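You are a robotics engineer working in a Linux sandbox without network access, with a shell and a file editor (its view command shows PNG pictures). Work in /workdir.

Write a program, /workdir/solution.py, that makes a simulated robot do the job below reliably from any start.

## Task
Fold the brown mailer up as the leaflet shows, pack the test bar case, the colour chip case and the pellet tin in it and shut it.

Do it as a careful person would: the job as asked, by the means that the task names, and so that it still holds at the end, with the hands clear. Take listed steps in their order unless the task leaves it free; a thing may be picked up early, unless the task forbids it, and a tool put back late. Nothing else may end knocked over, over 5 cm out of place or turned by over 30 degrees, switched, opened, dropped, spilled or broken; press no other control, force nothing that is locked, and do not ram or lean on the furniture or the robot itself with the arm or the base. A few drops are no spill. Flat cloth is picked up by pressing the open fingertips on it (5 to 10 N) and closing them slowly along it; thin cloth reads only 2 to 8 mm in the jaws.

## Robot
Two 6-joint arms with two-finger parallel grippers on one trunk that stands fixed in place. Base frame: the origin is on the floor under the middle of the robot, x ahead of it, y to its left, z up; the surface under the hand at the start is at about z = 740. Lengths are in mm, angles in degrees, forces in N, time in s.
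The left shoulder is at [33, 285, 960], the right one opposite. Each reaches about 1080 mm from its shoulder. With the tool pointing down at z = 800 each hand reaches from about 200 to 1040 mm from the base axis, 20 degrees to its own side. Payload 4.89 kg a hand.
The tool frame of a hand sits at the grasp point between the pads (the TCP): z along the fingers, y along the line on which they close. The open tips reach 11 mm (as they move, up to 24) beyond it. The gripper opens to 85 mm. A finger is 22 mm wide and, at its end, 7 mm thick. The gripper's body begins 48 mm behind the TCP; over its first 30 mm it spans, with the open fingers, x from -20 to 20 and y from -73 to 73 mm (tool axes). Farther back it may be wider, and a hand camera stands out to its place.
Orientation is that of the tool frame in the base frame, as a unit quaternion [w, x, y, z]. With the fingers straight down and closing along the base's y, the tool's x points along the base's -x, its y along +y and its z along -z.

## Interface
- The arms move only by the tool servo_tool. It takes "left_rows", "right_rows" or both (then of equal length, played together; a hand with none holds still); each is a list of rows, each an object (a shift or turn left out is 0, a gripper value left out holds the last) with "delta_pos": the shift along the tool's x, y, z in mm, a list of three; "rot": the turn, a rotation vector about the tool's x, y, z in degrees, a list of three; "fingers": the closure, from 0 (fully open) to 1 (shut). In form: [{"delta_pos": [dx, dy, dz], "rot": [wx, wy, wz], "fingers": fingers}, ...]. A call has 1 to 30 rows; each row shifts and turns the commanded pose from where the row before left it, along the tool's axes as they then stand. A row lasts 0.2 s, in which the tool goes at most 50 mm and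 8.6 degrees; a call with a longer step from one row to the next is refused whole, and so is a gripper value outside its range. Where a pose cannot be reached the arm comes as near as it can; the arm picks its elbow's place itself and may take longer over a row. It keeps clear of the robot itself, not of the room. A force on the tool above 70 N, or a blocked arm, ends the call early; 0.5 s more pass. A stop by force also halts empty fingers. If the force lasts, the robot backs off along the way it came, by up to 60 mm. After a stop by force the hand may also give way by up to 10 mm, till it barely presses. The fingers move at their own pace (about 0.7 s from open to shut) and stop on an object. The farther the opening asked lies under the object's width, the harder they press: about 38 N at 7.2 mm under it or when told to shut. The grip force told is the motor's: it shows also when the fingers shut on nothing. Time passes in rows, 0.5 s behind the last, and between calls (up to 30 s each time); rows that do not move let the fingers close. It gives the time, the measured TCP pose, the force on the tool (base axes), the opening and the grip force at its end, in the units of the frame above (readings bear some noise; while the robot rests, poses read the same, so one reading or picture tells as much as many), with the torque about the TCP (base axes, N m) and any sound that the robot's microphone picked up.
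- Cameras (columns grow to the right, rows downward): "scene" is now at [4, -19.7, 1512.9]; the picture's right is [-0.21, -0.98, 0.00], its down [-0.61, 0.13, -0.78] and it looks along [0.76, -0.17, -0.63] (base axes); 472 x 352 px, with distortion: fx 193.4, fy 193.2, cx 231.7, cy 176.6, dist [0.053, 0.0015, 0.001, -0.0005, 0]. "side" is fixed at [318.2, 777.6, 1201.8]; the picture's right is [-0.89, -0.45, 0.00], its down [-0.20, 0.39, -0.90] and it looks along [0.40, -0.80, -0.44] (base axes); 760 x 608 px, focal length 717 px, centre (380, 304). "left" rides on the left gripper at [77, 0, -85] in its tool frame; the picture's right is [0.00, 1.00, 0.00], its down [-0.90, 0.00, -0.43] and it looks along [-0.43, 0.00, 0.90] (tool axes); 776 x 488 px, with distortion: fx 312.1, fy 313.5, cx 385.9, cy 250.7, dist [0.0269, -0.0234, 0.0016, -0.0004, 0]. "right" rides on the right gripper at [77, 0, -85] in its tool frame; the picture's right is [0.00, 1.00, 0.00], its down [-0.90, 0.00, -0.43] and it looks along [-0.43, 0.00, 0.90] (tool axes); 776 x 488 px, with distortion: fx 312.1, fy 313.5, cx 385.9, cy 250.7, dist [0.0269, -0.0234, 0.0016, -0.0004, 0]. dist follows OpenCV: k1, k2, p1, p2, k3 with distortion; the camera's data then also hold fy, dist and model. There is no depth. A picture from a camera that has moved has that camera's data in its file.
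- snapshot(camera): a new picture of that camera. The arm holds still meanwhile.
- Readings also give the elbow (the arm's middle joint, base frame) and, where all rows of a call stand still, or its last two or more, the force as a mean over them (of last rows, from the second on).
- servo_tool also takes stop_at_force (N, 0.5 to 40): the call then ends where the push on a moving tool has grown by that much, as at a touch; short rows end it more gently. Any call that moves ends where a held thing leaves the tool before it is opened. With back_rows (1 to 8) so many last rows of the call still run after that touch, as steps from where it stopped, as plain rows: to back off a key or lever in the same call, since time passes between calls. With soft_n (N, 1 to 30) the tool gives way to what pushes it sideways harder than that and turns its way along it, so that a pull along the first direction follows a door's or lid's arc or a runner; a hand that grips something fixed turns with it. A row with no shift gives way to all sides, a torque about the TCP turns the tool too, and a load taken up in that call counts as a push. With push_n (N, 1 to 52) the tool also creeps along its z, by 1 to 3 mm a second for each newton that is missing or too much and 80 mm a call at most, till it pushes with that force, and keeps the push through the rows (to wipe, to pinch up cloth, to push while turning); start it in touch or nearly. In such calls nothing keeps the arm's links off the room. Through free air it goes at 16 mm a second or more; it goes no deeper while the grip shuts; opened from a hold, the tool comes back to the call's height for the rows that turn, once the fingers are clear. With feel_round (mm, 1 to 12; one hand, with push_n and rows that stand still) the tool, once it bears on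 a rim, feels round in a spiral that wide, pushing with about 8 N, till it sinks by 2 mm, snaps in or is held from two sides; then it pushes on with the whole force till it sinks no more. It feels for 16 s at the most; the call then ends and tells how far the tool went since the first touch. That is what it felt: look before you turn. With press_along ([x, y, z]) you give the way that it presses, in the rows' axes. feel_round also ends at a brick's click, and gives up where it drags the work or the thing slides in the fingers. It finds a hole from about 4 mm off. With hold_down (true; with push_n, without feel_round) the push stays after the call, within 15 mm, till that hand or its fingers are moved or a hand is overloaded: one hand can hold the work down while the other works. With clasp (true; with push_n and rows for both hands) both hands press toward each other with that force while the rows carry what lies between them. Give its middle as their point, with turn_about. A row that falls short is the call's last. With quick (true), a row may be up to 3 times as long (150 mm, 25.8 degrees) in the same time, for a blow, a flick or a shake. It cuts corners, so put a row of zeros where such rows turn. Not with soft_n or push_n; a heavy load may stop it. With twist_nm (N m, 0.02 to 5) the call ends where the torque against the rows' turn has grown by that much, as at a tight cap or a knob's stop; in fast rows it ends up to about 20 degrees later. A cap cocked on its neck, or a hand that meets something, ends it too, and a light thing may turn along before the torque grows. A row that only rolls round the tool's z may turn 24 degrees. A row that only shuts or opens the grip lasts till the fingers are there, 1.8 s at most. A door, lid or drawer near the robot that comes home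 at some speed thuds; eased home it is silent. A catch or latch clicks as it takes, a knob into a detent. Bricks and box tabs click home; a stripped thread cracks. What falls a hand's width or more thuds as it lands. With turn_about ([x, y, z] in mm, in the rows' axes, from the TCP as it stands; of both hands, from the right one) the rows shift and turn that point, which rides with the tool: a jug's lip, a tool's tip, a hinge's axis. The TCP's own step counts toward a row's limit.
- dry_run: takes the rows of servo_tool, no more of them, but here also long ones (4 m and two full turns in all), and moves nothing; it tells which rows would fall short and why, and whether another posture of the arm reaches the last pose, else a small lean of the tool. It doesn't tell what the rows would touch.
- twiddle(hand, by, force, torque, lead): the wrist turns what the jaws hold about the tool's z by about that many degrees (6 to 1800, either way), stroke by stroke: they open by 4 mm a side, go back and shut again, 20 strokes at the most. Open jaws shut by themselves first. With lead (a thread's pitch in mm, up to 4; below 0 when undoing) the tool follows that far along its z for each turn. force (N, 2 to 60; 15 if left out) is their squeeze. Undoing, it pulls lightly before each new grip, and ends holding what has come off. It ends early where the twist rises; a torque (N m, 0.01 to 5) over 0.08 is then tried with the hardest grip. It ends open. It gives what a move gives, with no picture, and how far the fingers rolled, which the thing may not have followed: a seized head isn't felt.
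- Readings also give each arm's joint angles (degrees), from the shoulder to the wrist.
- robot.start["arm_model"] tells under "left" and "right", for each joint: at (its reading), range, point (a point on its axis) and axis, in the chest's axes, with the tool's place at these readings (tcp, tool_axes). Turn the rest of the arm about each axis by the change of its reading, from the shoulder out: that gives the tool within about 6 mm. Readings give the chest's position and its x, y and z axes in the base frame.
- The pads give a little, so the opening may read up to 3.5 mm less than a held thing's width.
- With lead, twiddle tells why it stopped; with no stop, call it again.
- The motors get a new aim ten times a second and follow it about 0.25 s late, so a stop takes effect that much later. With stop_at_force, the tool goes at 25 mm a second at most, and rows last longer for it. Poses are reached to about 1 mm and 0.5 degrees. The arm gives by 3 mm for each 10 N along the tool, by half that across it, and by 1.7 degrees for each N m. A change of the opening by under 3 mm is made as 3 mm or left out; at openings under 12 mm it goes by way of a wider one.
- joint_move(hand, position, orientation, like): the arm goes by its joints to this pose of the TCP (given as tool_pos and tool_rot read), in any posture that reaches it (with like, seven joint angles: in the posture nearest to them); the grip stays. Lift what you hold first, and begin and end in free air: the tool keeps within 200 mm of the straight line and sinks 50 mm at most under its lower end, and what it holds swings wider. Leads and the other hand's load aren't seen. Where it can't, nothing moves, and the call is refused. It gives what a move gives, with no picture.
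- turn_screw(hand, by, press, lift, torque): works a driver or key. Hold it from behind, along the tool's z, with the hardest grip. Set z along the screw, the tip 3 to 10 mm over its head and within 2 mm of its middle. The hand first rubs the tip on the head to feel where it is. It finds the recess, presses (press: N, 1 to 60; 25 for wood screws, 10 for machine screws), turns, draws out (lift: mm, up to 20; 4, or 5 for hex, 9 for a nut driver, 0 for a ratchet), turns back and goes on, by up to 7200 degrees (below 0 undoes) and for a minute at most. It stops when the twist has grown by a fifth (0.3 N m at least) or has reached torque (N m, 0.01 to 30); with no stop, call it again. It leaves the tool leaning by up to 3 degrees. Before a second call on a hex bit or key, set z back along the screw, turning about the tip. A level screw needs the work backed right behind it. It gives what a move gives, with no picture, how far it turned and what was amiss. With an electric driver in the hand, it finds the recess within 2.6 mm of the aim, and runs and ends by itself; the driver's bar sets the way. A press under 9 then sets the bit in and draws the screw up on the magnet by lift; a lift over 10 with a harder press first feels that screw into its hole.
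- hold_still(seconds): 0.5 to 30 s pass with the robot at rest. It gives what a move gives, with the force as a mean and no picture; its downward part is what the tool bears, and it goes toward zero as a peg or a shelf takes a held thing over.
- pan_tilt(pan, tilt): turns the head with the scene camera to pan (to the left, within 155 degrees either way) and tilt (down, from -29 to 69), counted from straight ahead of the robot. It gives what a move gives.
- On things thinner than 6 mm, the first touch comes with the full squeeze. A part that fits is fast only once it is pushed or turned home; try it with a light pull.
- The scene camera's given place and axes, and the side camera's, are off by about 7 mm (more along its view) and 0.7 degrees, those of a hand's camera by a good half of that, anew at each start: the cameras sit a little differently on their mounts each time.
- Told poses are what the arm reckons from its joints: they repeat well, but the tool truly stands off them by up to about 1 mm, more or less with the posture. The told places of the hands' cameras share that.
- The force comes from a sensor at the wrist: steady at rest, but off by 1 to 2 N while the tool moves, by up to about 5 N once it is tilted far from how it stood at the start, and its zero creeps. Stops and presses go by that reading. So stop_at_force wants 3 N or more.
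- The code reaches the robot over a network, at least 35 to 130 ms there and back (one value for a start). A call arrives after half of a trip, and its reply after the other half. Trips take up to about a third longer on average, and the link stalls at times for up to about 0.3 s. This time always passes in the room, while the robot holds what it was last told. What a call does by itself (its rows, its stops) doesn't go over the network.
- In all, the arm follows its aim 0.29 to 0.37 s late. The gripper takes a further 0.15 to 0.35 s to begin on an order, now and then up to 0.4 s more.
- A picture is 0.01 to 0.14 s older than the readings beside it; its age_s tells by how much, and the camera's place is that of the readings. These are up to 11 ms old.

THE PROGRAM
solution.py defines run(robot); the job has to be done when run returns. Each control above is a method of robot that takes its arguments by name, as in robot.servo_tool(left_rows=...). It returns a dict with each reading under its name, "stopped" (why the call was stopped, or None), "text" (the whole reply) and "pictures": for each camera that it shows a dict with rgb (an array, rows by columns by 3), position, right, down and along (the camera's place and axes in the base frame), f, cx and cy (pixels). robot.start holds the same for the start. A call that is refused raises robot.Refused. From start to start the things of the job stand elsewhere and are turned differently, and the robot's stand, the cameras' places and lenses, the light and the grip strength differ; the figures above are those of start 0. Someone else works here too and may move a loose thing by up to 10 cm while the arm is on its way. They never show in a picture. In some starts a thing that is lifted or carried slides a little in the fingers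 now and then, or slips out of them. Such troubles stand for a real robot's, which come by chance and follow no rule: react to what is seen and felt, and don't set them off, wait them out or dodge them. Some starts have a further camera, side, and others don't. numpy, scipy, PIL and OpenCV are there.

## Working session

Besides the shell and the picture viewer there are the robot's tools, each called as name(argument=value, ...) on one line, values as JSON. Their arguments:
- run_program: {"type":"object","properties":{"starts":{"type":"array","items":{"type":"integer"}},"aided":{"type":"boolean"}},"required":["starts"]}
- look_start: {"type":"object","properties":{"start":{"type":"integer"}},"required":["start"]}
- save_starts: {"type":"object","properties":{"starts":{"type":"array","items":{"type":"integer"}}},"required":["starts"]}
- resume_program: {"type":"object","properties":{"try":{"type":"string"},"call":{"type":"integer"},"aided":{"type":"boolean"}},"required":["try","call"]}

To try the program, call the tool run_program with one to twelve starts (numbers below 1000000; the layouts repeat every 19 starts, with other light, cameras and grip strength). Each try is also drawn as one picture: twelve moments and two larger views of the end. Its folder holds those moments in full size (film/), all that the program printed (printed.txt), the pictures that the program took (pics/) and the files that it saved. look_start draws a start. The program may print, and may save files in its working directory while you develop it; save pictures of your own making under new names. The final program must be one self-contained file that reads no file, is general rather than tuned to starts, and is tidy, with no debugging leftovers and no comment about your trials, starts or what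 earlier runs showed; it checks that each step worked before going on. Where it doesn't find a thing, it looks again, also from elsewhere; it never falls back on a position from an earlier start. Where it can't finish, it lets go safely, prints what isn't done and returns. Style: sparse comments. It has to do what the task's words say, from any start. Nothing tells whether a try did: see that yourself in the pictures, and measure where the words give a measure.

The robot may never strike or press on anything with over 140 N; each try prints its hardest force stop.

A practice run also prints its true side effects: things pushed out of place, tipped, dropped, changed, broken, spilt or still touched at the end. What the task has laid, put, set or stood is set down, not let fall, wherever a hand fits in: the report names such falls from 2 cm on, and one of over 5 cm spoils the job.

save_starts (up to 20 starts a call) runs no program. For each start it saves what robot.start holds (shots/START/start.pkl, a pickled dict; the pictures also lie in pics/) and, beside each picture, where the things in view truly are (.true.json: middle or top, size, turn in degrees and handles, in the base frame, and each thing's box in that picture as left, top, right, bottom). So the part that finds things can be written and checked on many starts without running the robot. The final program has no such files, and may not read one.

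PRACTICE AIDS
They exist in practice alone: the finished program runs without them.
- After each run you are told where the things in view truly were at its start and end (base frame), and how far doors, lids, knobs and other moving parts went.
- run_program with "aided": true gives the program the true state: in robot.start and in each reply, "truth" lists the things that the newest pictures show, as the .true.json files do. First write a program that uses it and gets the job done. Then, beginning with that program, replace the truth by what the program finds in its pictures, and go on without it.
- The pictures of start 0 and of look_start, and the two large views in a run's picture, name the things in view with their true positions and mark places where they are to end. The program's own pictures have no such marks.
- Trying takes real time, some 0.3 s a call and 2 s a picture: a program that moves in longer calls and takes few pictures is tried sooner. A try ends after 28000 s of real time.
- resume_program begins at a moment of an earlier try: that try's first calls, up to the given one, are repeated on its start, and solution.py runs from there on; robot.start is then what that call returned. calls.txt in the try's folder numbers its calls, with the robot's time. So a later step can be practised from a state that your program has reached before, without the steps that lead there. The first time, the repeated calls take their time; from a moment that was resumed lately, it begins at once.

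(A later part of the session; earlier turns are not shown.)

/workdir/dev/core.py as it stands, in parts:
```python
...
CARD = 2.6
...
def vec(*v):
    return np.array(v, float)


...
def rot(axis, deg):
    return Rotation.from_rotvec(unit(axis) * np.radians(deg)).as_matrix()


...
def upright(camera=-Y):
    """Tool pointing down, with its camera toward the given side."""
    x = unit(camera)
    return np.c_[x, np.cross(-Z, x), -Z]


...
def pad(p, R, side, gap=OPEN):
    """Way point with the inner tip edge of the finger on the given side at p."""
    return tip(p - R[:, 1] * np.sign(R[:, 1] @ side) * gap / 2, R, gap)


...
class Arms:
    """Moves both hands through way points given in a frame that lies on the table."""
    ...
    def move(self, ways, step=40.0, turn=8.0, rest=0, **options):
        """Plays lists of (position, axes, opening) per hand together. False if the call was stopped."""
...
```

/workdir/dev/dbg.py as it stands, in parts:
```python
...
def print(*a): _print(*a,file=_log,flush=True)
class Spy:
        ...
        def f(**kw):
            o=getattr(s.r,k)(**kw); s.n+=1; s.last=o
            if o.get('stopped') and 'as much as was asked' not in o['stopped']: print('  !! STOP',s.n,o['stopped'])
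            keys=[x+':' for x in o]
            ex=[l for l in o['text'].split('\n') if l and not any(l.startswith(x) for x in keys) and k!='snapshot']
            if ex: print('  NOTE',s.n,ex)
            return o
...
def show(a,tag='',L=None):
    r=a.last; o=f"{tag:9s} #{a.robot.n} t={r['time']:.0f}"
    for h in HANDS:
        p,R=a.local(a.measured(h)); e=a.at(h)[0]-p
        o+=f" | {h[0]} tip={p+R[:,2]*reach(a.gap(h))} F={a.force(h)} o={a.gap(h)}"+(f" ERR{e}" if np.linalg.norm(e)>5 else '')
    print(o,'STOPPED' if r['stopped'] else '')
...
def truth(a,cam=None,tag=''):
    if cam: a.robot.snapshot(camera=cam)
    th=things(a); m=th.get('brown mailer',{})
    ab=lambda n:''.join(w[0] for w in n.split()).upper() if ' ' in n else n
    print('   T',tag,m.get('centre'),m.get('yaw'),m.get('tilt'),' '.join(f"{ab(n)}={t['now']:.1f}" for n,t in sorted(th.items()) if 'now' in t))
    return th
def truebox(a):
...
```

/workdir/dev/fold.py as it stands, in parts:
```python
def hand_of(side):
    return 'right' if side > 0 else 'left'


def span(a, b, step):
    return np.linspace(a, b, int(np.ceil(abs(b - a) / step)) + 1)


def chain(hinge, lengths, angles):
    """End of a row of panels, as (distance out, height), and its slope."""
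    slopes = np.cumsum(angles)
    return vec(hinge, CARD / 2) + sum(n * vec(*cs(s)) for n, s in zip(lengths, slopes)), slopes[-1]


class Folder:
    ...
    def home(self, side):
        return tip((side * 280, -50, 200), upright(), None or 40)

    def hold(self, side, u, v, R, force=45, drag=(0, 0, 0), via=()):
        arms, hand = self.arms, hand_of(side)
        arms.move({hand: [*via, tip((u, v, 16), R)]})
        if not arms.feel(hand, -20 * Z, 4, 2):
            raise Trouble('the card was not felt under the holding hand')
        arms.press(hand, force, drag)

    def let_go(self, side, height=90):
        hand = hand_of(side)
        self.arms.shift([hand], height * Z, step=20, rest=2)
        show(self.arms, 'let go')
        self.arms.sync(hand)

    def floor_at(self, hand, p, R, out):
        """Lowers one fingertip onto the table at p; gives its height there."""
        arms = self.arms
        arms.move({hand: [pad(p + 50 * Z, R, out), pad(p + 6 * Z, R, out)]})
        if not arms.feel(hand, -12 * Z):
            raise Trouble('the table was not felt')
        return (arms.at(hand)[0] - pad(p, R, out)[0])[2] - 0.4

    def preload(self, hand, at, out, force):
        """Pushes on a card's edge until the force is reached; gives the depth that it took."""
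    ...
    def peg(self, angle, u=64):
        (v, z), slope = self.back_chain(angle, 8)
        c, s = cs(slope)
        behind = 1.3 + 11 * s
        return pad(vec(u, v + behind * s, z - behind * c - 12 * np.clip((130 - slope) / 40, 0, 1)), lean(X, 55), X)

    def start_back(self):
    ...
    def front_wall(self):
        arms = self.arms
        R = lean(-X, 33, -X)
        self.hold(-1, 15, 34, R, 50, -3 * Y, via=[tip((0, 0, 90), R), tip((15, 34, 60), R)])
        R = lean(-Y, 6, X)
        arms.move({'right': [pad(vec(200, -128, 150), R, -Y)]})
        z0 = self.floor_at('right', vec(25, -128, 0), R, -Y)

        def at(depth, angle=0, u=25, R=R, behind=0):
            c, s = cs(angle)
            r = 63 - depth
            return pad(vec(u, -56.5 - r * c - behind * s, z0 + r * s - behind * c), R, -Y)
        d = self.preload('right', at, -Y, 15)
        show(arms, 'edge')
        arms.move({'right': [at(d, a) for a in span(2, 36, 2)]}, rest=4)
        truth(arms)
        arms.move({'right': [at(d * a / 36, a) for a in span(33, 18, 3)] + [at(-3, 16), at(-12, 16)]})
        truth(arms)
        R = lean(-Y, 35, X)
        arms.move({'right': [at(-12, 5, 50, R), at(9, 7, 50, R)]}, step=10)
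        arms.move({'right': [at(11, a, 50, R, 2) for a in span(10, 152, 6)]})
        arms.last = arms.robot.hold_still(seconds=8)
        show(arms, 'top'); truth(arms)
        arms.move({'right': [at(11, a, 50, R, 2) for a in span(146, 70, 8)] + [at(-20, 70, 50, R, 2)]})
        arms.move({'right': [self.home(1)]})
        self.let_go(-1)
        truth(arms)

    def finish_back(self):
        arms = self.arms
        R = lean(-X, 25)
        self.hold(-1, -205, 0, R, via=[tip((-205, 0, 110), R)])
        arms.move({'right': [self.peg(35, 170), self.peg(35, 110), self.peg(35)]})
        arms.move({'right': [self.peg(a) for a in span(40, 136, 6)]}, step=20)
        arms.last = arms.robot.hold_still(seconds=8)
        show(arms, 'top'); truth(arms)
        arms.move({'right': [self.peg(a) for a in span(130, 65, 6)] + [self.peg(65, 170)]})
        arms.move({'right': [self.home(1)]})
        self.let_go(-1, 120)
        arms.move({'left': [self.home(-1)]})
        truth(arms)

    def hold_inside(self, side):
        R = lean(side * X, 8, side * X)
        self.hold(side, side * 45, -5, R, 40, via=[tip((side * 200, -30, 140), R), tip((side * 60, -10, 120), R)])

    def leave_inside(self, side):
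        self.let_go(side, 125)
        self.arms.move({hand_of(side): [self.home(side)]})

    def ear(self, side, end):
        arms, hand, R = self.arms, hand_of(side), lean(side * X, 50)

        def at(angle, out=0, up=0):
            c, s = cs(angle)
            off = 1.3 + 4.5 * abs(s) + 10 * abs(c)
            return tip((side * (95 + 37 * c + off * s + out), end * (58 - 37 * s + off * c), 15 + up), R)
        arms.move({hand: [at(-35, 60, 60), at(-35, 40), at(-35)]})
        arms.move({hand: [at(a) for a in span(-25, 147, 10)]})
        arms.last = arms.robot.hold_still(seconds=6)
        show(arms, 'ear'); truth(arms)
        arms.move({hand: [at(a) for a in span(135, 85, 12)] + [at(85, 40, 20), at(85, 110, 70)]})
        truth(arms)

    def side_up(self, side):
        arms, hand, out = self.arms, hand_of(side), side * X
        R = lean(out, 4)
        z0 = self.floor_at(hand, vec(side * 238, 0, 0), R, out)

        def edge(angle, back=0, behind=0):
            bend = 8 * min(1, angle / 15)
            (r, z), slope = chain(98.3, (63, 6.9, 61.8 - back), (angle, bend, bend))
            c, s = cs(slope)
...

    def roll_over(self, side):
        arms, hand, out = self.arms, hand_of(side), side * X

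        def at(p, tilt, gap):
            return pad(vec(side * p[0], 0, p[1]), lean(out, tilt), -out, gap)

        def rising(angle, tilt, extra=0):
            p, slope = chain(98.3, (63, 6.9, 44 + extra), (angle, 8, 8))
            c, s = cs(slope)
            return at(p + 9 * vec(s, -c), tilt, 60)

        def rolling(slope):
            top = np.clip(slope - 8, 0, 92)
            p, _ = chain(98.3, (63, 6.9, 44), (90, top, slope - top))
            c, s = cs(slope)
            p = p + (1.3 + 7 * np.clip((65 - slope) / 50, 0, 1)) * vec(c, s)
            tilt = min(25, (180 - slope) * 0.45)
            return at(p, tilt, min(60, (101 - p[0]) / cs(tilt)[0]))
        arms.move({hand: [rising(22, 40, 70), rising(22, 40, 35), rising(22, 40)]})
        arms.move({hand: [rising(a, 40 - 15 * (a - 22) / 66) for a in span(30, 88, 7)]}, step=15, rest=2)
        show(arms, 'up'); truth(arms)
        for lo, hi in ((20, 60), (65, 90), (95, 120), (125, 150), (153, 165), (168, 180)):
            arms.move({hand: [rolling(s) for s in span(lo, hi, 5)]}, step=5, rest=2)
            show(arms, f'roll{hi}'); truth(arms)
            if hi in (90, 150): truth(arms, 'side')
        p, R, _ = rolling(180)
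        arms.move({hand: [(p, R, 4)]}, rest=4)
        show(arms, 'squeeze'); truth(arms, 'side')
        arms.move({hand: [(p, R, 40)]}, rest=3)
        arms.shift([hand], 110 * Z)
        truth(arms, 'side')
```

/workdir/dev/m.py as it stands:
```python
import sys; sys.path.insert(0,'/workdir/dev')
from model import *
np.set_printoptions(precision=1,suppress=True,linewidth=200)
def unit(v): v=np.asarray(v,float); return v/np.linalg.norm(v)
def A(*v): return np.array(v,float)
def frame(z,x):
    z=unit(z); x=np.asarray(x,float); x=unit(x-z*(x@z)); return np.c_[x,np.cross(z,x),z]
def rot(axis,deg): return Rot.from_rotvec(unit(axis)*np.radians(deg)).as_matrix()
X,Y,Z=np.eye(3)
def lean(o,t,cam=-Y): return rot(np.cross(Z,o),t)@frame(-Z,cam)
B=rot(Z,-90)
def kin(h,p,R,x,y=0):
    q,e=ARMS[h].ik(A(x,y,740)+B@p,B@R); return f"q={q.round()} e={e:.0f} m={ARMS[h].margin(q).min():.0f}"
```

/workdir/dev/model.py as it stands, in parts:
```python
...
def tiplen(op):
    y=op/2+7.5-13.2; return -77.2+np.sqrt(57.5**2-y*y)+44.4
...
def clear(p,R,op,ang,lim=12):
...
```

View /workdir/tmp/a.png

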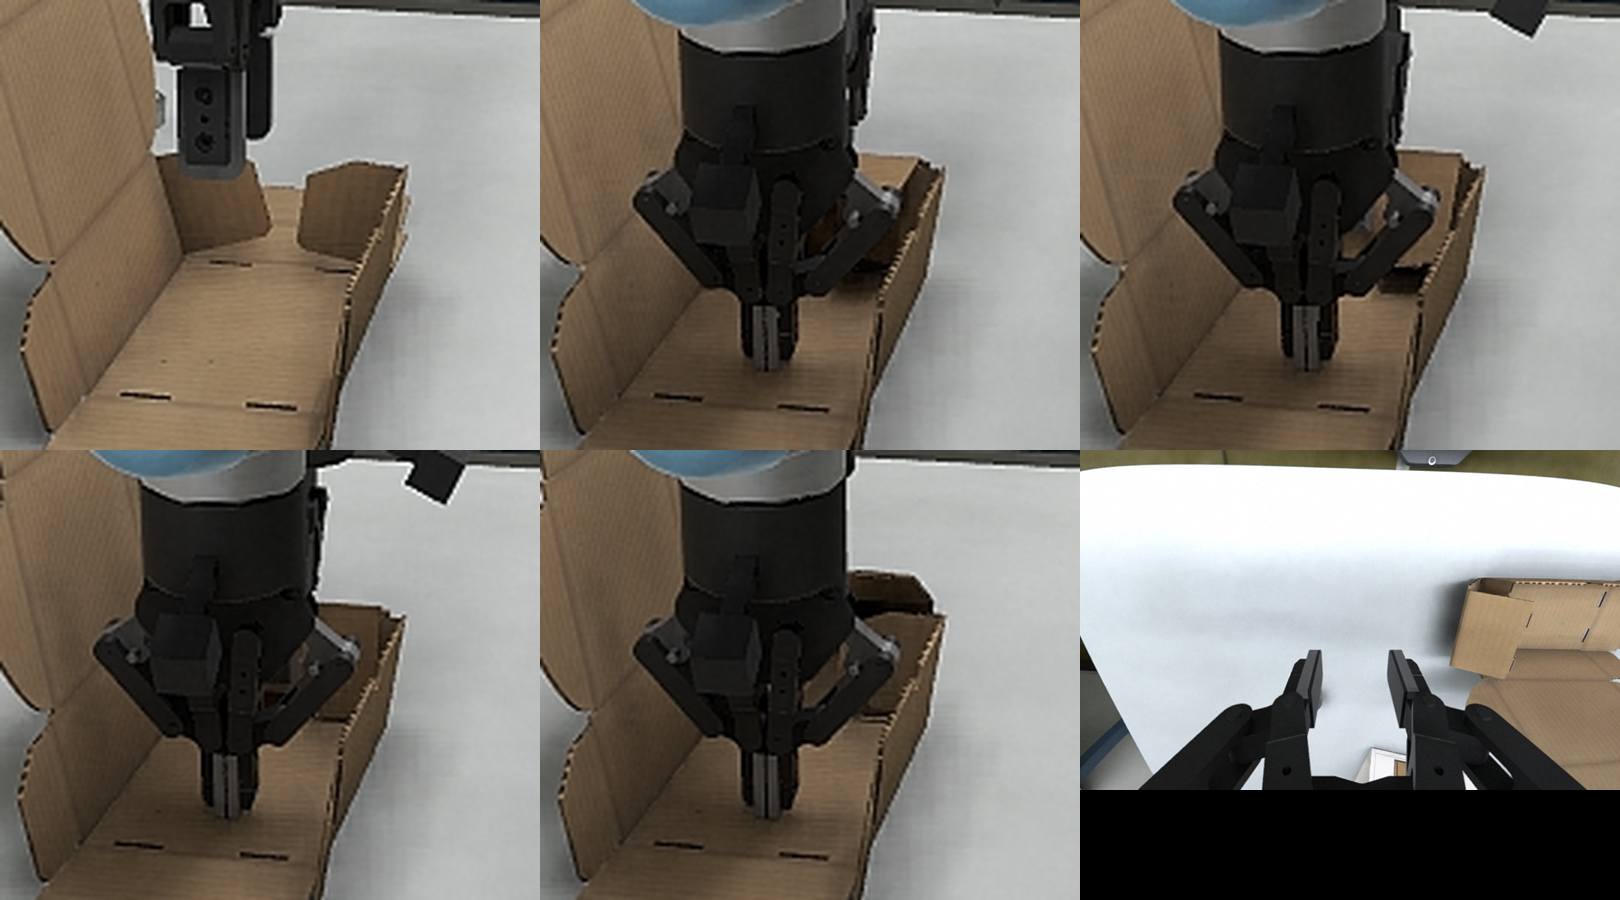

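```bash
cd /workdir && cat > tmp/t1.py <<'E'
exec(open('dev/m.py').read())
def cs(d): return np.cos(np.radians(d)),np.sin(np.radians(d))
def tip(p,R,gap=0): return np.asarray(p,float)-R[:,2]*tiplen(gap),R,gap
for name,R in (('back50 camX',lean(Y,50,X)),('back58 camX',lean(Y,58,X)),('diag55 cam-Y',lean(unit((.7,.7,0)),55,unit((.7,-.7,0)))),('diag55 camout',lean(unit((.6,.8,0)),55,unit((.6,.8,0)))),('back45 camY',lean(Y,45,Y))):
    print(name)
    for a in (66,77,100,125,154):
        c,s=cs(a); u=60
        p=A(u,56.5+54*c+9*s,1.3+54*s-9*c)
        w=tip(p,R)
        print('  ',a,clear(*w,dict(B=a,F=90),lim=15),kin('right',w[0],R,620), '|',kin('right',w[0],R,540))
E
python3 tmp/t1.py; cat runs/020_start3/log.txt | cut -c1-230 | head -40
```

```text
back50 camX
   66 {'B:p': 1.8, 'B:f': 1.6, 'lid:p': 4.2, 'lid:f': -1.2, 'lid:b': 13.2, 'tuck:f': 7.4, 'RW:f': 12.3} q=[ 15.  89.  -8.  32.  79. -80.] e=34 m=-10 | q=[ 16.  67.  36.  54.  78. -80.] e=0 m=34
   77 {'B:p': 2.4, 'B:f': 3.9, 'lid:p': 4.8, 'lid:f': 1.9, 'tuck:f': 14.9} q=[ 15.  88.  -7.  32.  79. -80.] e=27 m=-9 | q=[ 16.  65.  39.  56.  78. -79.] e=0 m=37
   100 {'B:p': 4.4, 'B:f': 9.0, 'lid:p': 5.3, 'lid:f': 7.5} q=[ 15.  86.  -5.  33.  78. -80.] e=10 m=-7 | q=[ 17.  61.  47.  59.  77. -79.] e=0 m=45
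   125 {'B:p': 7.1, 'B:f': 13.9, 'lid:p': 7.5, 'lid:f': 13.6} q=[ 15.  74.  22.  47.  78. -80.] e=0 m=20 | q=[ 17.  58.  54.  63.  77. -79.] e=0 m=52
   154 {'B:p': 5.0, 'B:f': 9.0, 'lid:p': 10.6} q=[ 16.  69.  34.  54.  78. -80.] e=0 m=32 | q=[ 18.  57.  60.  68.  77. -79.] e=0 m=55
back58 camX
   66 {'B:p': 2.2, 'B:f': 3.3, 'lid:p': 4.7, 'lid:f': 1.3, 'tuck:f': 10.6, 'RW:f': 15.0} q=[ 14.  91. -10.  25.  78. -82.] e=62 m=-12 | q=[ 16.  78.  18.  38.  77. -82.] e=0 m=16
   77 {'B:p': 3.0, 'B:f': 5.7, 'lid:p': 4.9, 'lid:f': 3.8} q=[ 14.  90.  -9.  25.  78. -82.] e=54 m=-11 | q=[ 16.  74.  24.  41.  77. -82.] e=0 m=22
   100 {'B:p': 5.2, 'B:f': 10.7, 'lid:p': 5.9, 'lid:f': 9.5} q=[ 15.  89.  -8.  25.  77. -82.] e=36 m=-10 | q=[ 16.  69.  35.  47.  76. -81.] e=0 m=33
   125 {'B:p': 7.4, 'B:f': 14.0, 'lid:p': 8.4} q=[ 15.  88.  -4.  27.  77. -82.] e=17 m=-6 | q=[ 17.  65.  44.  52.  76. -81.] e=0 m=42
   154 {'B:p': 4.2, 'B:f': 7.0, 'lid:p': 11.2} q=[ 15.  81.  13.  37.  77. -82.] e=0 m=11 | q=[ 17.  63.  51.  57.  76. -81.] e=0 m=49
diag55 cam-Y
   66 {'B:p': -1.1, 'B:f': -0.8, 'lid:p': -0.5, 'lid:f': -1.3, 'lid:b': 11.7, 'tuck:f': 9.3, 'RW:p': 6.2, 'RW:f': -1.3, 'RW:b': -1.2} q=[  5.  63.  49.  69.  51. -56.] e=0 m=47 | q=[  6.  52.  71.  81.  51. -55.] e=0 m=60
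   77 {'B:p': -1.2, 'B:f': 0.6, 'lid:p': -0.0, 'lid:f': -0.9, 'RW:p': 9.9, 'RW:f': 2.3, 'RW:b': 11.3} q=[  5.  61.  52.  70.  51. -56.] e=0 m=50 | q=[  6.  51.  73.  82.  51. -55.] e=0 m=61
   100 {'B:p': -1.2, 'B:f': 5.6, 'lid:p': 0.1, 'lid:f': 4.0, 'RW:p': 14.4} q=[  5.  58.  58.  73.  51. -55.] e=0 m=54 | q=[  6.  48.  78.  84.  51. -55.] e=0 m=64
   125 {'B:p': 0.4, 'B:f': 7.3, 'lid:p': 2.0, 'lid:f': 9.9} q=[  5.  55.  64.  77.  51. -55.] e=0 m=57 | q=[  6.  46.  83.  87.  50. -55.] e=0 m=66
   154 {'B:p': 0.6, 'B:f': 3.8, 'lid:p': 4.4, 'lid:f': 12.5} q=[  6.  54.  70.  82.  51. -55.] e=0 m=58 | q=[  6.  45.  87.  91.  50. -54.] e=0 m=67
diag55 camout
   66 {'B:p': -1.2, 'B:f': -1.2, 'lid:p': -1.3, 'lid:f': -1.1, 'RW:p': 11.6, 'RW:f': -1.0, 'RW:b': 4.8} q=[   7.   68.   37.   59.   56. -152.] e=0 m=23 | q=[   7.   56.   63.   73.   55. -151.] e=0 m=24
   77 {'B:p': -1.2, 'B:f': -0.8, 'lid:p': -1.1, 'lid:f': -0.5, 'RW:f': 4.6} q=[   7.   66.   41.   61.   56. -151.] e=0 m=24 | q=[   7.   54.   65.   74.   55. -151.] e=0 m=24
   100 {'B:p': 0.9, 'B:f': 3.7, 'lid:p': 0.4, 'lid:f': 3.2, 'RW:f': 14.3} q=[   7.   62.   49.   65.   56. -151.] e=0 m=24 | q=[   8.   51.   71.   76.   55. -151.] e=0 m=24
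   125 {'B:p': 3.4, 'B:f': 6.9, 'lid:p': 5.1, 'lid:f': 8.0} q=[   7.   59.   56.   69.   55. -151.] e=0 m=24 | q=[   8.   49.   76.   79.   55. -150.] e=0 m=25
   154 {'B:p': 0.1, 'B:f': 6.0, 'lid:p': 7.8, 'lid:f': 10.8, 'table:c': 10.9} q=[   7.   57.   62.   74.   55. -151.] e=0 m=24 | q=[   8.   48.   81.   84.   55. -150.] e=0 m=25
back45 camY
   66 {'B:p': -1.2, 'B:f': 3.2, 'lid:p': -0.4, 'lid:f': 3.2, 'RW:f': 11.2} q=[ 15.  78.  13.  47.  79. 191.] e=14 m=-16 | q=[ 16.  63.  44.  63.  79. 192.] e=0 m=-17
   77 {'B:p': -1.0, 'B:f': 5.1, 'lid:p': 0.5, 'lid:f': 5.0, 'RW:f': 14.5} q=[ 15.  88.  -9.  35.  79. 191.] e=7 m=-16 | q=[ 16.  61.  47.  64.  78. 192.] e=0 m=-17
   100 {'B:p': 1.4, 'B:f': 9.2, 'lid:p': 1.4, 'lid:f': 9.1} q=[ 15.  74.  20.  50.  79. 191.] e=0 m=-16 | q=[ 17.  57.  53.  67.  78. 192.] e=0 m=-17
   125 {'B:p': 6.0, 'B:f': 13.3, 'lid:p': 5.8, 'lid:f': 13.3} q=[ 16.  68.  33.  57.  79. 191.] e=0 m=-16 | q=[ 17.  54.  59.  70.  78. 192.] e=0 m=-17
   154 {'B:p': 4.1, 'B:f': 11.9, 'lid:p': 10.2} q=[ 16.  64.  42.  63.  79. 192.] e=0 m=-17 | q=[ 18.  53.  65.  75.  77. 193.] e=0 m=-18
   frame [554. -22. 740.] -89.0
edge      #9 t=20 | l tip=[-40.1  -4.9   8. ] F=[-5.9 -6.7 49. ] o=0.0 | r tip=[ 40.7 250.2   6. ] F=[4.5 0.6 0.9] o=85.3 
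   T  [555.0, -22.0, 741.0] -89.0 0 BW=28.6 FW=0.1 LBE=0.0 LFE=0.0 LIW=-0.0 LLW=0.0 LOW=0.1 LWT=-0.0 lid=12.7 RLW=-0.0 TF=2.0
   T  [555.0, -22.0, 741.0] -89.0 0 BW=6.9 FW=0.1 LBE=0.0 LFE=0.0 LIW=-0.0 LOW=0.1 LWT=-0.0 lid=-1.8 RBE=-0.0 RLW=-0.0 TF=0.9
under     #12 t=32 | l tip=[-40.   -4.2   8. ] F=[-5.3 -4.  48.8] o=0.0 | r tip=[ 39.6 246.2  45.8] F=[-2.7 -1.8  2.9] o=85.3 
top       #13 t=38 | l tip=[-39.9  -4.1   8. ] F=[-5.8 -3.8 48.6] o=0.0 | r tip=[ 40.9  -1.1 215.4] F=[-3.5 -0.7  3.9] o=85.3 
   T  [555.0, -22.0, 741.0] -89.0 0 BW=106.7 FW=0.1 LBE=0.0 LFE=0.1 LIW=-0.0 LLW=0.0 LOW=0.1 LWT=-0.0 lid=8.5 RLW=-0.0 TF=0.9
   T  [555.0, -22.0, 741.0] -89.0 0 BW=49.3 FW=0.1 LBE=0.0 LFE=0.1 LIW=-0.0 LLW=0.0 LOW=0.1 LWT=-0.0 lid=0.9 RLW=-0.0 TF=0.9
   T  [555.0, -22.0, 741.0] -89.0 0 BW=49.3 FW=0.1 LBE=0.0 LFE=0.1 LIW=-0.0 LLW=0.0 LOW=0.1 LWT=-0.0 lid=0.9 RLW=-0.0 TF=0.9
   frame [555. -22. 740.] -89.0
edge      #27 t=68 | l tip=[15.3 36.1  8. ] F=[-1.6  0.3 47.5] o=0.0 | r tip=[ 25.2 -74.6   5.1] F=[ -0.6 -15.8   2.7] o=85.7 ERR[-0.3  6.5  1.1] 
   T  [557.0, -22.0, 741.0] -88.0 0 BW=49.0 FW=30.7 LBE=0.0 LFE=0.0 LLW=0.0 LOW=0.1 lid=0.8 RBE=-0.0 RFE=0.0 RLW=-0.0 ROW=0.1
   T  [557.0, -22.0, 741.0] -88.0 0 BW=49.0 FW=12.2 LBE=0.0 LFE=0.0 LLW=0.0 LOW=0.1 lid=0.8 RBE=-0.0 RFE=0.0 RLW=-0.0 ROW=0.1
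top       #32 t=92 | l tip=[15.1 37.4  7.9] F=[-1.5  1.  49.6] o=0.0 | r tip=[50.  19.5 53.5] F=[ 0.6 -9.   6.3] o=86.3 
   T  [557.0, -22.0, 741.0] -88.0 0 BW=49.0 FW=143.9 LBE=0.0 LFE=-20.8 LOW=0.0 lid=0.8 RBE=-0.0 RFE=-20.8 RLW=-0.0 ROW=0.1 RWT=-0.0
   T  [555.0, -22.0, 741.0] -88.0 0 BW=48.7 FW=84.9 LBE=0.0 LLW=0.0 LOW=0.1 lid=0.7 RBE=-0.0 RFE=-8.5 RLW=-0.0 ROW=0.1 TF=0.9
   T  [555.0, -22.0, 741.0] -88.0 0 BW=48.7 FW=84.9 LBE=0.0 LLW=0.0 LOW=0.1 lid=0.7 RBE=-0.0 RFE=-8.5 RLW=-0.0 ROW=0.1 TF=0.9
   frame [555. -22. 740.] -88.0
top       #42 t=126 | l tip=[-205.3   -4.5    2.7] F=[-2.9 -9.5 44.3] o=0.0 | r tip=[ 39.8 -90.8 162.8] F=[-3.4 -0.5  4.2] o=85.3 
   T  [556.0, -22.0, 742.0] -88.0 0 FW=84.9 LBE=-1.9 LFE=-8.5 LIW=0.8 LLW=0.0 LOW=-0.0 LWT=-0.7 lid=10.2 RFE=-8.5 RLW=-0.0 TF=1.1
   T  [556.0, -21.0, 741.0] -88.0 0 LBE=-1.3 LFE=-8.4 LIW=0.5 LLW=0.0 LOW=0.0 LWT=-0.5 RFE=-8.4 RIW=-0.0 RLW=-0.0 ROW=0.0 RWT=-0.0
   T  [556.0, -21.0, 741.0] -88.0 0 LBE=-1.3 LFE=-8.4 LIW=0.5 LLW=0.0 LOW=0.0 LWT=-0.5 RFE=-8.4 RIW=-0.0 RLW=-0.0 ROW=0.0 RWT=-0.0
   frame [556. -21. 740.] -88.0
CALL 47
ear       #53 t=160 | l tip=[-43.9  -4.2   3.3] F=[-4.1 -7.3 40.4] o=0.0 | r tip=[ 72.1 -26.3  15.7] F=[-2.1 -0.1  3.8] o=0.0 
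   T  [557.0, -22.0, 741.0] -88.0 0 BW=77.0 FW=83.3 LBE=-1.3 LFE=-8.4 LOW=0.6 LWT=-0.5 RBE=-1.3 RFE=144.7 RIW=-0.0 ROW=0.0 RWT=-0.0
   T  [557.0, -22.0, 741.0] -89.0 0 BW=77.0 FW=81.9 LBE=-1.3 LFE=-8.4 LLW=0.0 LOW=0.6 LWT=-0.5 lid=1.2 RIW=-0.0 ROW=0.0 RWT=-0.0
ear       #57 t=176 | l tip=[-43.8  -3.8   3. ] F=[-3.5 -5.7 40.1] o=0.0 | r tip=[71.  28.9 16.2] F=[-1.9 -1.6  3.5] o=0.0 
   T  [557.0, -22.0, 741.0] -89.0 0 BW=74.6 FW=81.9 LBE=-1.3 LFE=-8.4 LOW=0.6 RBE=144.5 RFE=85.0 RIW=-0.0 RLW=-0.0 ROW=0.0 RWT=-0.0
   T  [557.0, -22.0, 741.0] -89.0 0 BW=74.2 FW=81.9 LBE=-1.3 LFE=-8.4 LLW=0.0 LOW=0.6 LWT=-0.5 lid=1.2 RIW=-0.0 RLW=-0.0 RWT=-0.0
   T  [558.0, -22.0, 741.0] -89.0 0 LBE=-1.3 LFE=-8.4 LIW=0.4 LLW=0.0 LOW=0.6 LWT=-0.5 RFE=85.0 RIW=-0.0 RLW=-0.0 ROW=0.0 RWT=-0.0
   frame [558. -22. 740.] -89.0
CALL 62
  !! STOP 66 stopped in row 10 (left hand): the force on the tool passed its limit at 70 N (the readings are from after the stop); the commanded pose is now the measured one
ear       #68 t=210 | l tip=[-71.4 -27.4  13.7] F=[-1.1  1.8 -1.1] o=0.0 | r tip=[45.6 -2.   4.9] F=[0.8 0.  4.5] o=0.0 
   T  [583.0, -29.0, 741.0] -106.0 0 BW=72.1 FW=84.8 LFE=1.6 LIW=0.4 LOW=0.0 LWT=-0.5 lid=0.7 RBE=84.7 RFE=84.9 ROW=0.0 RWT=-0.0
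   T  [583.0, -29.0, 741.0] -106.0 0 BW=72.1 FW=84.8 LFE=1.6 LIW=0.4 lid=0.7 RBE=84.7 RFE=84.9 RIW=-0.0 RLW=-0.0 ROW=0.0 RWT=-0.0
ear       #72 t=226 | l tip=[-71.   28.1  13.5] F=[-0.9  1.7 -1.8] o=0.0 | r tip=[45.6 -2.3  4.9] F=[ 1.  -1.2  4.5] o=0.0 
   T  [581.0, -33.0, 741.0] -104.0 0 BW=71.5 FW=83.7 LBE=-1.2 LFE=-1.3 LIW=0.4 LOW=0.1 LWT=-0.4 RBE=84.6 RFE=84.8 ROW=0.0 RWT=-0.0
   T  [581.0, -33.0, 741.0] -104.0 0 BW=71.5 FW=83.7 LFE=-1.3 LIW=0.4 LWT=-0.4 lid=0.5 RBE=84.6 RFE=84.8 RLW=-0.0 ROW=0.0 RWT=-0.0
```

```bash
cd /workdir && cat > tmp/t1.py <<'E'
exec(open('dev/m.py').read())
def cs(d): return np.cos(np.radians(d)),np.sin(np.radians(d))
def tip(p,R,gap=0): return np.asarray(p,float)-R[:,2]*tiplen(gap),R,gap
for az,t in ((25,65),(35,65),(35,72),(45,65)):
    c,s=cs(az); R=lean(A(c,s,0),t,A(s,-c,0))
    print(az,t)
    for a in (66,77,100,125,154):
        c,s=cs(a); u=75
        n=A(0,s,-c)
        off=1.3+11*abs(R[:,0]@n)+5*abs(R[:,1]@n)
        p=A(u,56.5+50*c,1.3+50*s)+off*n
        w=tip(p,R)
        print('  ',a,clear(*w,dict(B=a,F=90),lim=6),kin('right',w[0],R,640))
E
python3 tmp/t1.py
```

```text
25 65
   66 {'B:p': -0.9, 'B:f': 0.2, 'lid:p': 4.4, 'lid:f': 0.9, 'RBE:p': 3.0, 'RBE:f': 5.2, 'RW:p': 4.7, 'RW:f': -1.3, 'RW:b': -0.8} q=[ -1.  60.  63.  80.  35. -49.] e=0 m=52
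   77 {'B:p': -0.6, 'B:f': 2.2, 'lid:p': 4.3, 'lid:f': 2.3, 'RBE:p': 5.3, 'RW:p': 5.1, 'RW:f': 0.8, 'RW:b': 5.0} q=[ -1.  58.  65.  81.  35. -49.] e=0 m=54
   100 {'B:p': -0.0, 'lid:p': 3.6, 'RW:p': 5.5} q=[ -1.  55.  71.  83.  35. -49.] e=0 m=57
   125 {'B:p': -0.6, 'B:f': 3.7, 'lid:p': 4.6} q=[ -1.  53.  76.  86.  35. -49.] e=0 m=59
   154 {'B:p': -1.2, 'B:f': -0.3, 'lid:p': 5.0, 'RBE:p': 6.0, 'RBE:f': 3.2} q=[ -1.  52.  81.  90.  35. -49.] e=0 m=60
35 65
   66 {'B:p': -0.9, 'B:f': 0.3, 'lid:p': 5.0, 'lid:f': 1.3, 'RBE:p': 5.1, 'RW:p': 5.8, 'RW:f': -1.3, 'RW:b': 1.5} q=[  1.  66.  48.  64.  41. -58.] e=0 m=46
   77 {'B:p': -0.7, 'B:f': 2.4, 'lid:p': 5.1, 'lid:f': 2.4, 'RW:f': 5.3} q=[  1.  64.  51.  65.  41. -58.] e=0 m=48
   100 {'B:p': -0.1, 'lid:p': 4.0} q=[  1.  61.  58.  68.  41. -58.] e=0 m=51
   125 {'B:p': -0.5, 'B:f': 4.6, 'lid:p': 4.2} q=[  1.  58.  64.  72.  41. -58.] e=0 m=54
   154 {'B:p': -1.1, 'B:f': 0.2, 'lid:p': 5.7, 'RBE:f': 3.9} q=[  1.  57.  69.  76.  41. -58.] e=0 m=55
35 72
   66 {'B:p': -0.9, 'B:f': 1.1, 'lid:f': 1.9, 'RBE:p': 5.7, 'RW:f': 1.0} q=[  0.  71.  41.  52.  39. -66.] e=0 m=39
   77 {'B:p': -0.6, 'B:f': 3.1, 'lid:f': 3.1, 'RW:f': 5.3} q=[  0.  69.  45.  53.  39. -66.] e=0 m=43
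   100 {'B:p': -0.0, 'lid:p': 4.0} q=[  0.  65.  52.  57.  39. -66.] e=0 m=47
   125 {'B:p': -0.6, 'B:f': 3.7, 'lid:p': 5.0} q=[  0.  62.  58.  60.  39. -66.] e=0 m=50
   154 {'B:p': -1.2, 'B:f': -1.0, 'lid:p': 5.8, 'RBE:p': 5.4, 'RBE:f': 2.7, 'RO:f': 1.7, 'RT:f': 5.0, 'table:f': -0.1} q=[  0.  61.  64.  65.  39. -66.] e=0 m=51
45 65
   66 {'B:p': -1.0, 'B:f': 0.3, 'lid:p': 5.4, 'lid:f': 1.2, 'RW:f': -0.3} q=[  3.  74.  30.  49.  48. -65.] e=0 m=28
   77 {'B:p': -0.8, 'B:f': 2.4, 'lid:p': 5.6, 'lid:f': 2.4, 'RW:f': 5.3} q=[  3.  72.  34.  51.  48. -65.] e=0 m=32
   100 {'B:p': -0.2, 'lid:p': 4.2} q=[  3.  67.  43.  55.  48. -65.] e=0 m=41
   125 {'B:p': -0.4, 'B:f': 5.3, 'lid:p': 3.9} q=[  3.  64.  51.  60.  48. -65.] e=0 m=48
   154 {'B:p': -1.1, 'B:f': 0.6, 'RBE:f': 4.7} q=[  3.  62.  57.  64.  48. -65.] e=0 m=50
```

```bash
cd /workdir && cp dev/fold.py dev/fold_old1.py && python3 - <<'E'
s=open('dev/fold.py').read()
s=s.replace("""    def hold(self, side, u, v, R, force=45, drag=(0, 0, 0), via=()):
        arms, hand = self.arms, hand_of(side)
        arms.move({hand: [*via, tip((u, v, 16), R)]})""","""    def hold(self, side, u, v, R, force=45, drag=(0, 0, 0), via=(), gap=0):
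        arms, hand = self.arms, hand_of(side)
        arms.move({hand: [*via, tip((u, v, 16), R, gap)]})""")
s=s.replace("span(10, 152, 6)","span(10, 163, 6)").replace("span(146, 70, 8)] + [at(-20, 70, 50, R, 2)]","span(155, 75, 8)] + [at(-20, 75, 50, R, 2)]")
a=s.index("    def finish_back"); b=s.index("    def hold_inside")
s=s[:a]+'''    def finish_back(self):
        arms = self.arms
        R = lean(-X, 30, -X)
        self.hold(-1, -178, 0, R, 50, via=[tip((-220, 0, 120), R, 80)], gap=80)
        show(arms, 'hold')
        arms.move({'right': [self.peg(35, 170), self.peg(35, 110), self.peg(35)]})
        arms.move({'right': [self.peg(a) for a in span(40, 134, 6)]}, step=20, rest=10)
        show(arms, 'top'); truth(arms)
        arms.move({'right': [self.peg(a) for a in span(128, 58, 7)] + [self.peg(58, 170)]})
        truth(arms)
        R = lean(vec(*cs(35), 0), 65, vec(*cs(-55), 0))

        def at(angle, u=75):
            c, s = cs(angle)
            normal = vec(0, s, -c)
            return tip(vec(u, 56.5 + 50 * c, 1.3 + 50 * s) + normal * (1.3 + abs(normal @ R) @ (11, 5, 0)), R)
        p = at(50)[0]
        arms.move({'right': [(p + (170, 40, 90), R, 0), (p + (110, 30, 10), R, 0), (p + (30, 20, 0), R, 0)]})
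        truth(arms)
        for lo, hi in ((55, 100), (106, 136), (140, 148), (150, 156)):
            arms.move({'right': [at(a) for a in span(lo, hi, 6)]}, step=20, rest=2)
            show(arms, f'push{hi}'); truth(arms)
        arms.last = arms.robot.hold_still(seconds=8)
        show(arms, 'top'); truth(arms, 'side')
        arms.move({'right': [at(a) for a in span(150, 70, 8)] + [(p + (110, 0, 20), R, 0), (p + (200, 0, 100), R, 0)]})
        arms.move({'right': [self.home(1)]})
        self.let_go(-1, 120)
        arms.move({'left': [self.home(-1)]})
        truth(arms)

'''+s[b:]
s=s.replace("[at(-35, 60, 60), at(-35, 40), at(-35)]","[at(-55, 80, 70), at(-55, 50), at(-55)]").replace("span(-25, 147, 10)","span(-45, 149, 10)")
a=s.index("    def side_up"); b=s.index("    def roll_over")
s=s[:a]+'''    def prime_side(self, side):
        arms, hand, out = self.arms, hand_of(side), side * X
        R = lean(out, 4)
        z0 = self.floor_at(hand, vec(side * 238, 0, 0), R, out)

        def at(depth, slope=0):
            (r, z), _ = chain(161.3, (6.9, 61.8 - depth), (slope / 2, slope / 2))
            roll = rot(out, np.clip(2.5 * (slope - 2), 0, 22))
            return pad(vec(side * r, 0, z - CARD / 2 + z0), lean(out, 4 + max(slope - 12, 0) / 2) @ upright().T @ roll @ upright(), out)
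        d = self.preload(hand, at, out, 8)
        show(arms, 'edge'); print(z0, d)
        for lo, hi in ((2, 12), (15, 30), (35, 55), (60, 80)):
            arms.move({hand: [at(d, s) for s in span(lo, hi, 3)]}, rest=2)
            show(arms, f'lift{hi}'); truth(arms)
        p, R, gap = at(d, 80)
        arms.move({hand: [(p + 25 * out, R, gap), (p + 70 * out + 10 * Z, R, gap)]}, step=10)
        truth(arms)

    def flap(self, side, angle, bend, length, behind):
        p, slope = chain(98.3, (63, 6.9, length), (angle, bend, bend))
        c, s = cs(slope)
        return vec(side * (p[0] + behind * s), 0, p[1] - behind * c)

    def side_up(self, side):
        arms, hand, R = self.arms, hand_of(side), lean(side * X, 55)
        arms.move({hand: [tip((side * u, 0, z), R) for u, z in ((270, 50), (245, 12), (208, 12))]})
        show(arms, 'under'); truth(arms)
        arms.move({hand: [tip(self.flap(side, a, 18, 44, 8), R) for a in span(0, 92, 7)]}, step=20, rest=10)
        show(arms, 'up'); truth(arms)
        arms.move({hand: [tip(self.flap(side, a, 18, 44, 8), R) for a in span(85, 30, 8)] + [tip(self.flap(side, 25, 18, 100, 8), R)]})
        truth(arms)

'''+s[b:]
s=s.replace("(63, 6.9, 44 + extra), (angle, 8, 8))","(63, 6.9, 44 + extra), (angle, 18, 18))").replace("top = np.clip(slope - 8, 0, 92)","top = np.clip(slope - 18, 0, 90)").replace("((20, 60), (65, 90)","((40, 60), (65, 90)")
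s=s.replace("            if hi in (90, 150): truth(arms, 'side')\n","")
open('dev/fold.py','w').write(s)
E
cat > dev/e9.py <<'E'

def relook(a,cam='side'):
    a.robot.snapshot(camera=cam); truth(a); truebox(a); print('CALL',a.robot.n)
def run(robot):
    a=Arms(Spy(robot)); truebox(a); f=Folder(a)
    f.start_back(); relook(a,'scene')
    f.front_wall(); relook(a,'scene')
    f.finish_back(); relook(a)
    for s in (-1,1):
        f.hold_inside(-s); f.ear(s,-1); f.ear(s,1); a.move({hand_of(s):[f.home(s)]}); f.leave_inside(-s); relook(a)
    f.hold_inside(-1); f.prime_side(1); f.side_up(1); print('CALL',a.robot.n); f.roll_over(1); a.move({'right':[f.home(1)]}); f.leave_inside(-1); relook(a,'right')
E
./B dbg fold e9; cat LL
```

```text
#!/bin/bash
/workdir/L | sed -E 's/ [A-Za-z]+=-?0\.[0-9]\b//g' | cut -c1-190
```

run_program(starts=[3], aided=true)

```text
start 3: the program ran to its end; ended at 344 s after 116 calls; force stops 1, the hardest at 70 N; side effects: none; picture: runs/024_start3/film.png
truly, at the start (base frame, mm): brown mailer middle [554.0, -22.0, 741.0], turned -89.0 degrees; test bar case middle [461.0, 320.0, 749.0], turned 12.0 degrees; brown mailer inside top [558.0, -22.0, 743.0], turned -89.0 degrees; colour chip case middle [763.0, 309.0, 748.0], turned -124.0 degrees; pellet tin middle [725.0, -374.0, 749.0], turned 35.0 degrees; brown mailer right inner wall middle [557.0, -221.0, 741.0], turned to 0.0 degrees (shut 90.0, open 0.0); brown mailer right wall top middle [557.0, -187.0, 741.0], turned to 0.0 degrees (shut 90.0, open 0.0); brown mailer right back ear middle [643.0, -140.0, 741.0], turned to 0.0 degrees (shut 90.0, open 0.0); brown mailer right outer wall middle [556.0, -152.0, 741.0], turned to -0.0 degrees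 (shut 90.0, open 0.0); brown mailer right lid wing middle [731.0, -129.0, 741.0], turned to 0.0 degrees (shut 90.0, open 0.0); brown mailer right front ear middle [470.0, -143.0, 741.0], turned to -0.0 degrees (shut 90.0, open 0.0); brown mailer left inner wall middle [551.0, 177.0, 741.0], turned to 0.0 degrees (shut 90.0, open 0.0); brown mailer back wall middle [642.0, -20.0, 741.0], turned to -0.0 degrees (shut 90.0, open 0.0); brown mailer left wall top middle [552.0, 143.0, 741.0], turned to 0.0 degrees (shut 90.0, open 0.0); brown mailer lid middle [729.0, -19.0, 741.0], turned to -0.0 degrees (shut 90.0, open 0.0); brown mailer front wall middle [467.0, -23.0, 741.0], turned to 0.0 degrees (shut 90.0, open 0.0)
truly, at the end (base frame, mm): brown mailer middle [559.0, -29.0, 741.0], turned -88.0 degrees; test bar case middle [461.0, 320.0, 749.0], turned 12.0 degrees; brown mailer inside top [563.0, -29.0, 743.0], turned -88.0 degrees; colour chip case middle [763.0, 309.0, 748.0], turned -124.0 degrees; pellet tin middle [725.0, -374.0, 749.0], turned 35.0 degrees; brown mailer right wall top middle [563.0, -167.0, 794.0], turned to 28.4 degrees (shut 90.0, open 0.0); brown mailer right inner wall middle [562.0, -140.0, 811.0], turned to 74.1 degrees (shut 90.0, open 0.0); brown mailer right lid wing middle [634.0, -137.0, 859.0], turned to -0.0 degrees (shut 90.0, open 0.0); brown mailer left lid wing middle [627.0, 84.0, 859.0], turned to -0.0 degrees (shut 90.0, open 0.0); brown mailer left inner wall middle [553.0, 170.0, 742.0], turned to 0.8 degrees (shut 90.0, open 0.0); brown mailer right front ear middle [486.0, -145.0, 769.0], turned to -41.2 degrees (shut 90.0, open 0.0); brown mailer right outer wall middle [562.0, -147.0, 766.0], turned to 51.6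 degrees (shut 90.0, open 0.0); brown mailer left wall top middle [554.0, 136.0, 742.0], turned to -0.8 degrees (shut 90.0, open 0.0); brown mailer left front ear middle [520.0, 66.0, 774.0], turned to 87.9 degrees (shut 90.0, open 0.0); brown mailer right back ear middle [597.0, -124.0, 775.0], turned to 86.9 degrees (shut 90.0, open 0.0); brown mailer left outer wall middle [555.0, 101.0, 742.0], turned to 0.3 degrees (shut 90.0, open 0.0)
truly, parts that move: brown mailer right inner wall turns from 90 (shut) to 0 (open) degrees: 0 at the start, 0 to 132.8 on the way, 74.1 at the end; brown mailer right wall top turns from 90 (shut) to 0 (open) degrees: 0 at the start, -0.3 to 57.4 on the way, 28.4 at the end; brown mailer right back ear turns from 90 (shut) to 0 (open) degrees: 0 at the start, -17.4 to 147.8 on the way, 86.9 at the end; brown mailer right outer wall turns from 90 (shut) to 0 (open) degrees: -0 at the start, -0 to 90.5 on the way, 51.6 at the end; brown mailer right lid wing turns from 90 (shut) to 0 (open) degrees: 0 at the start, 0 to 0 on the way, -0 at the end; brown mailer right front ear turns from 90 (shut) to 0 (open) degrees: -0 at the start, -81.2 to -0 on the way, -41.2 at the end; brown mailer left inner wall turns from 90 (shut) to 0 (open) degrees: 0 at the start, 0 to 1.8 on the way, 0.8 at the end; brown mailer back wall turns from 90 (shut) to 0 (open) degrees: -0 at the start, -0 to 144.9 on the way, 82.4 at the end
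```

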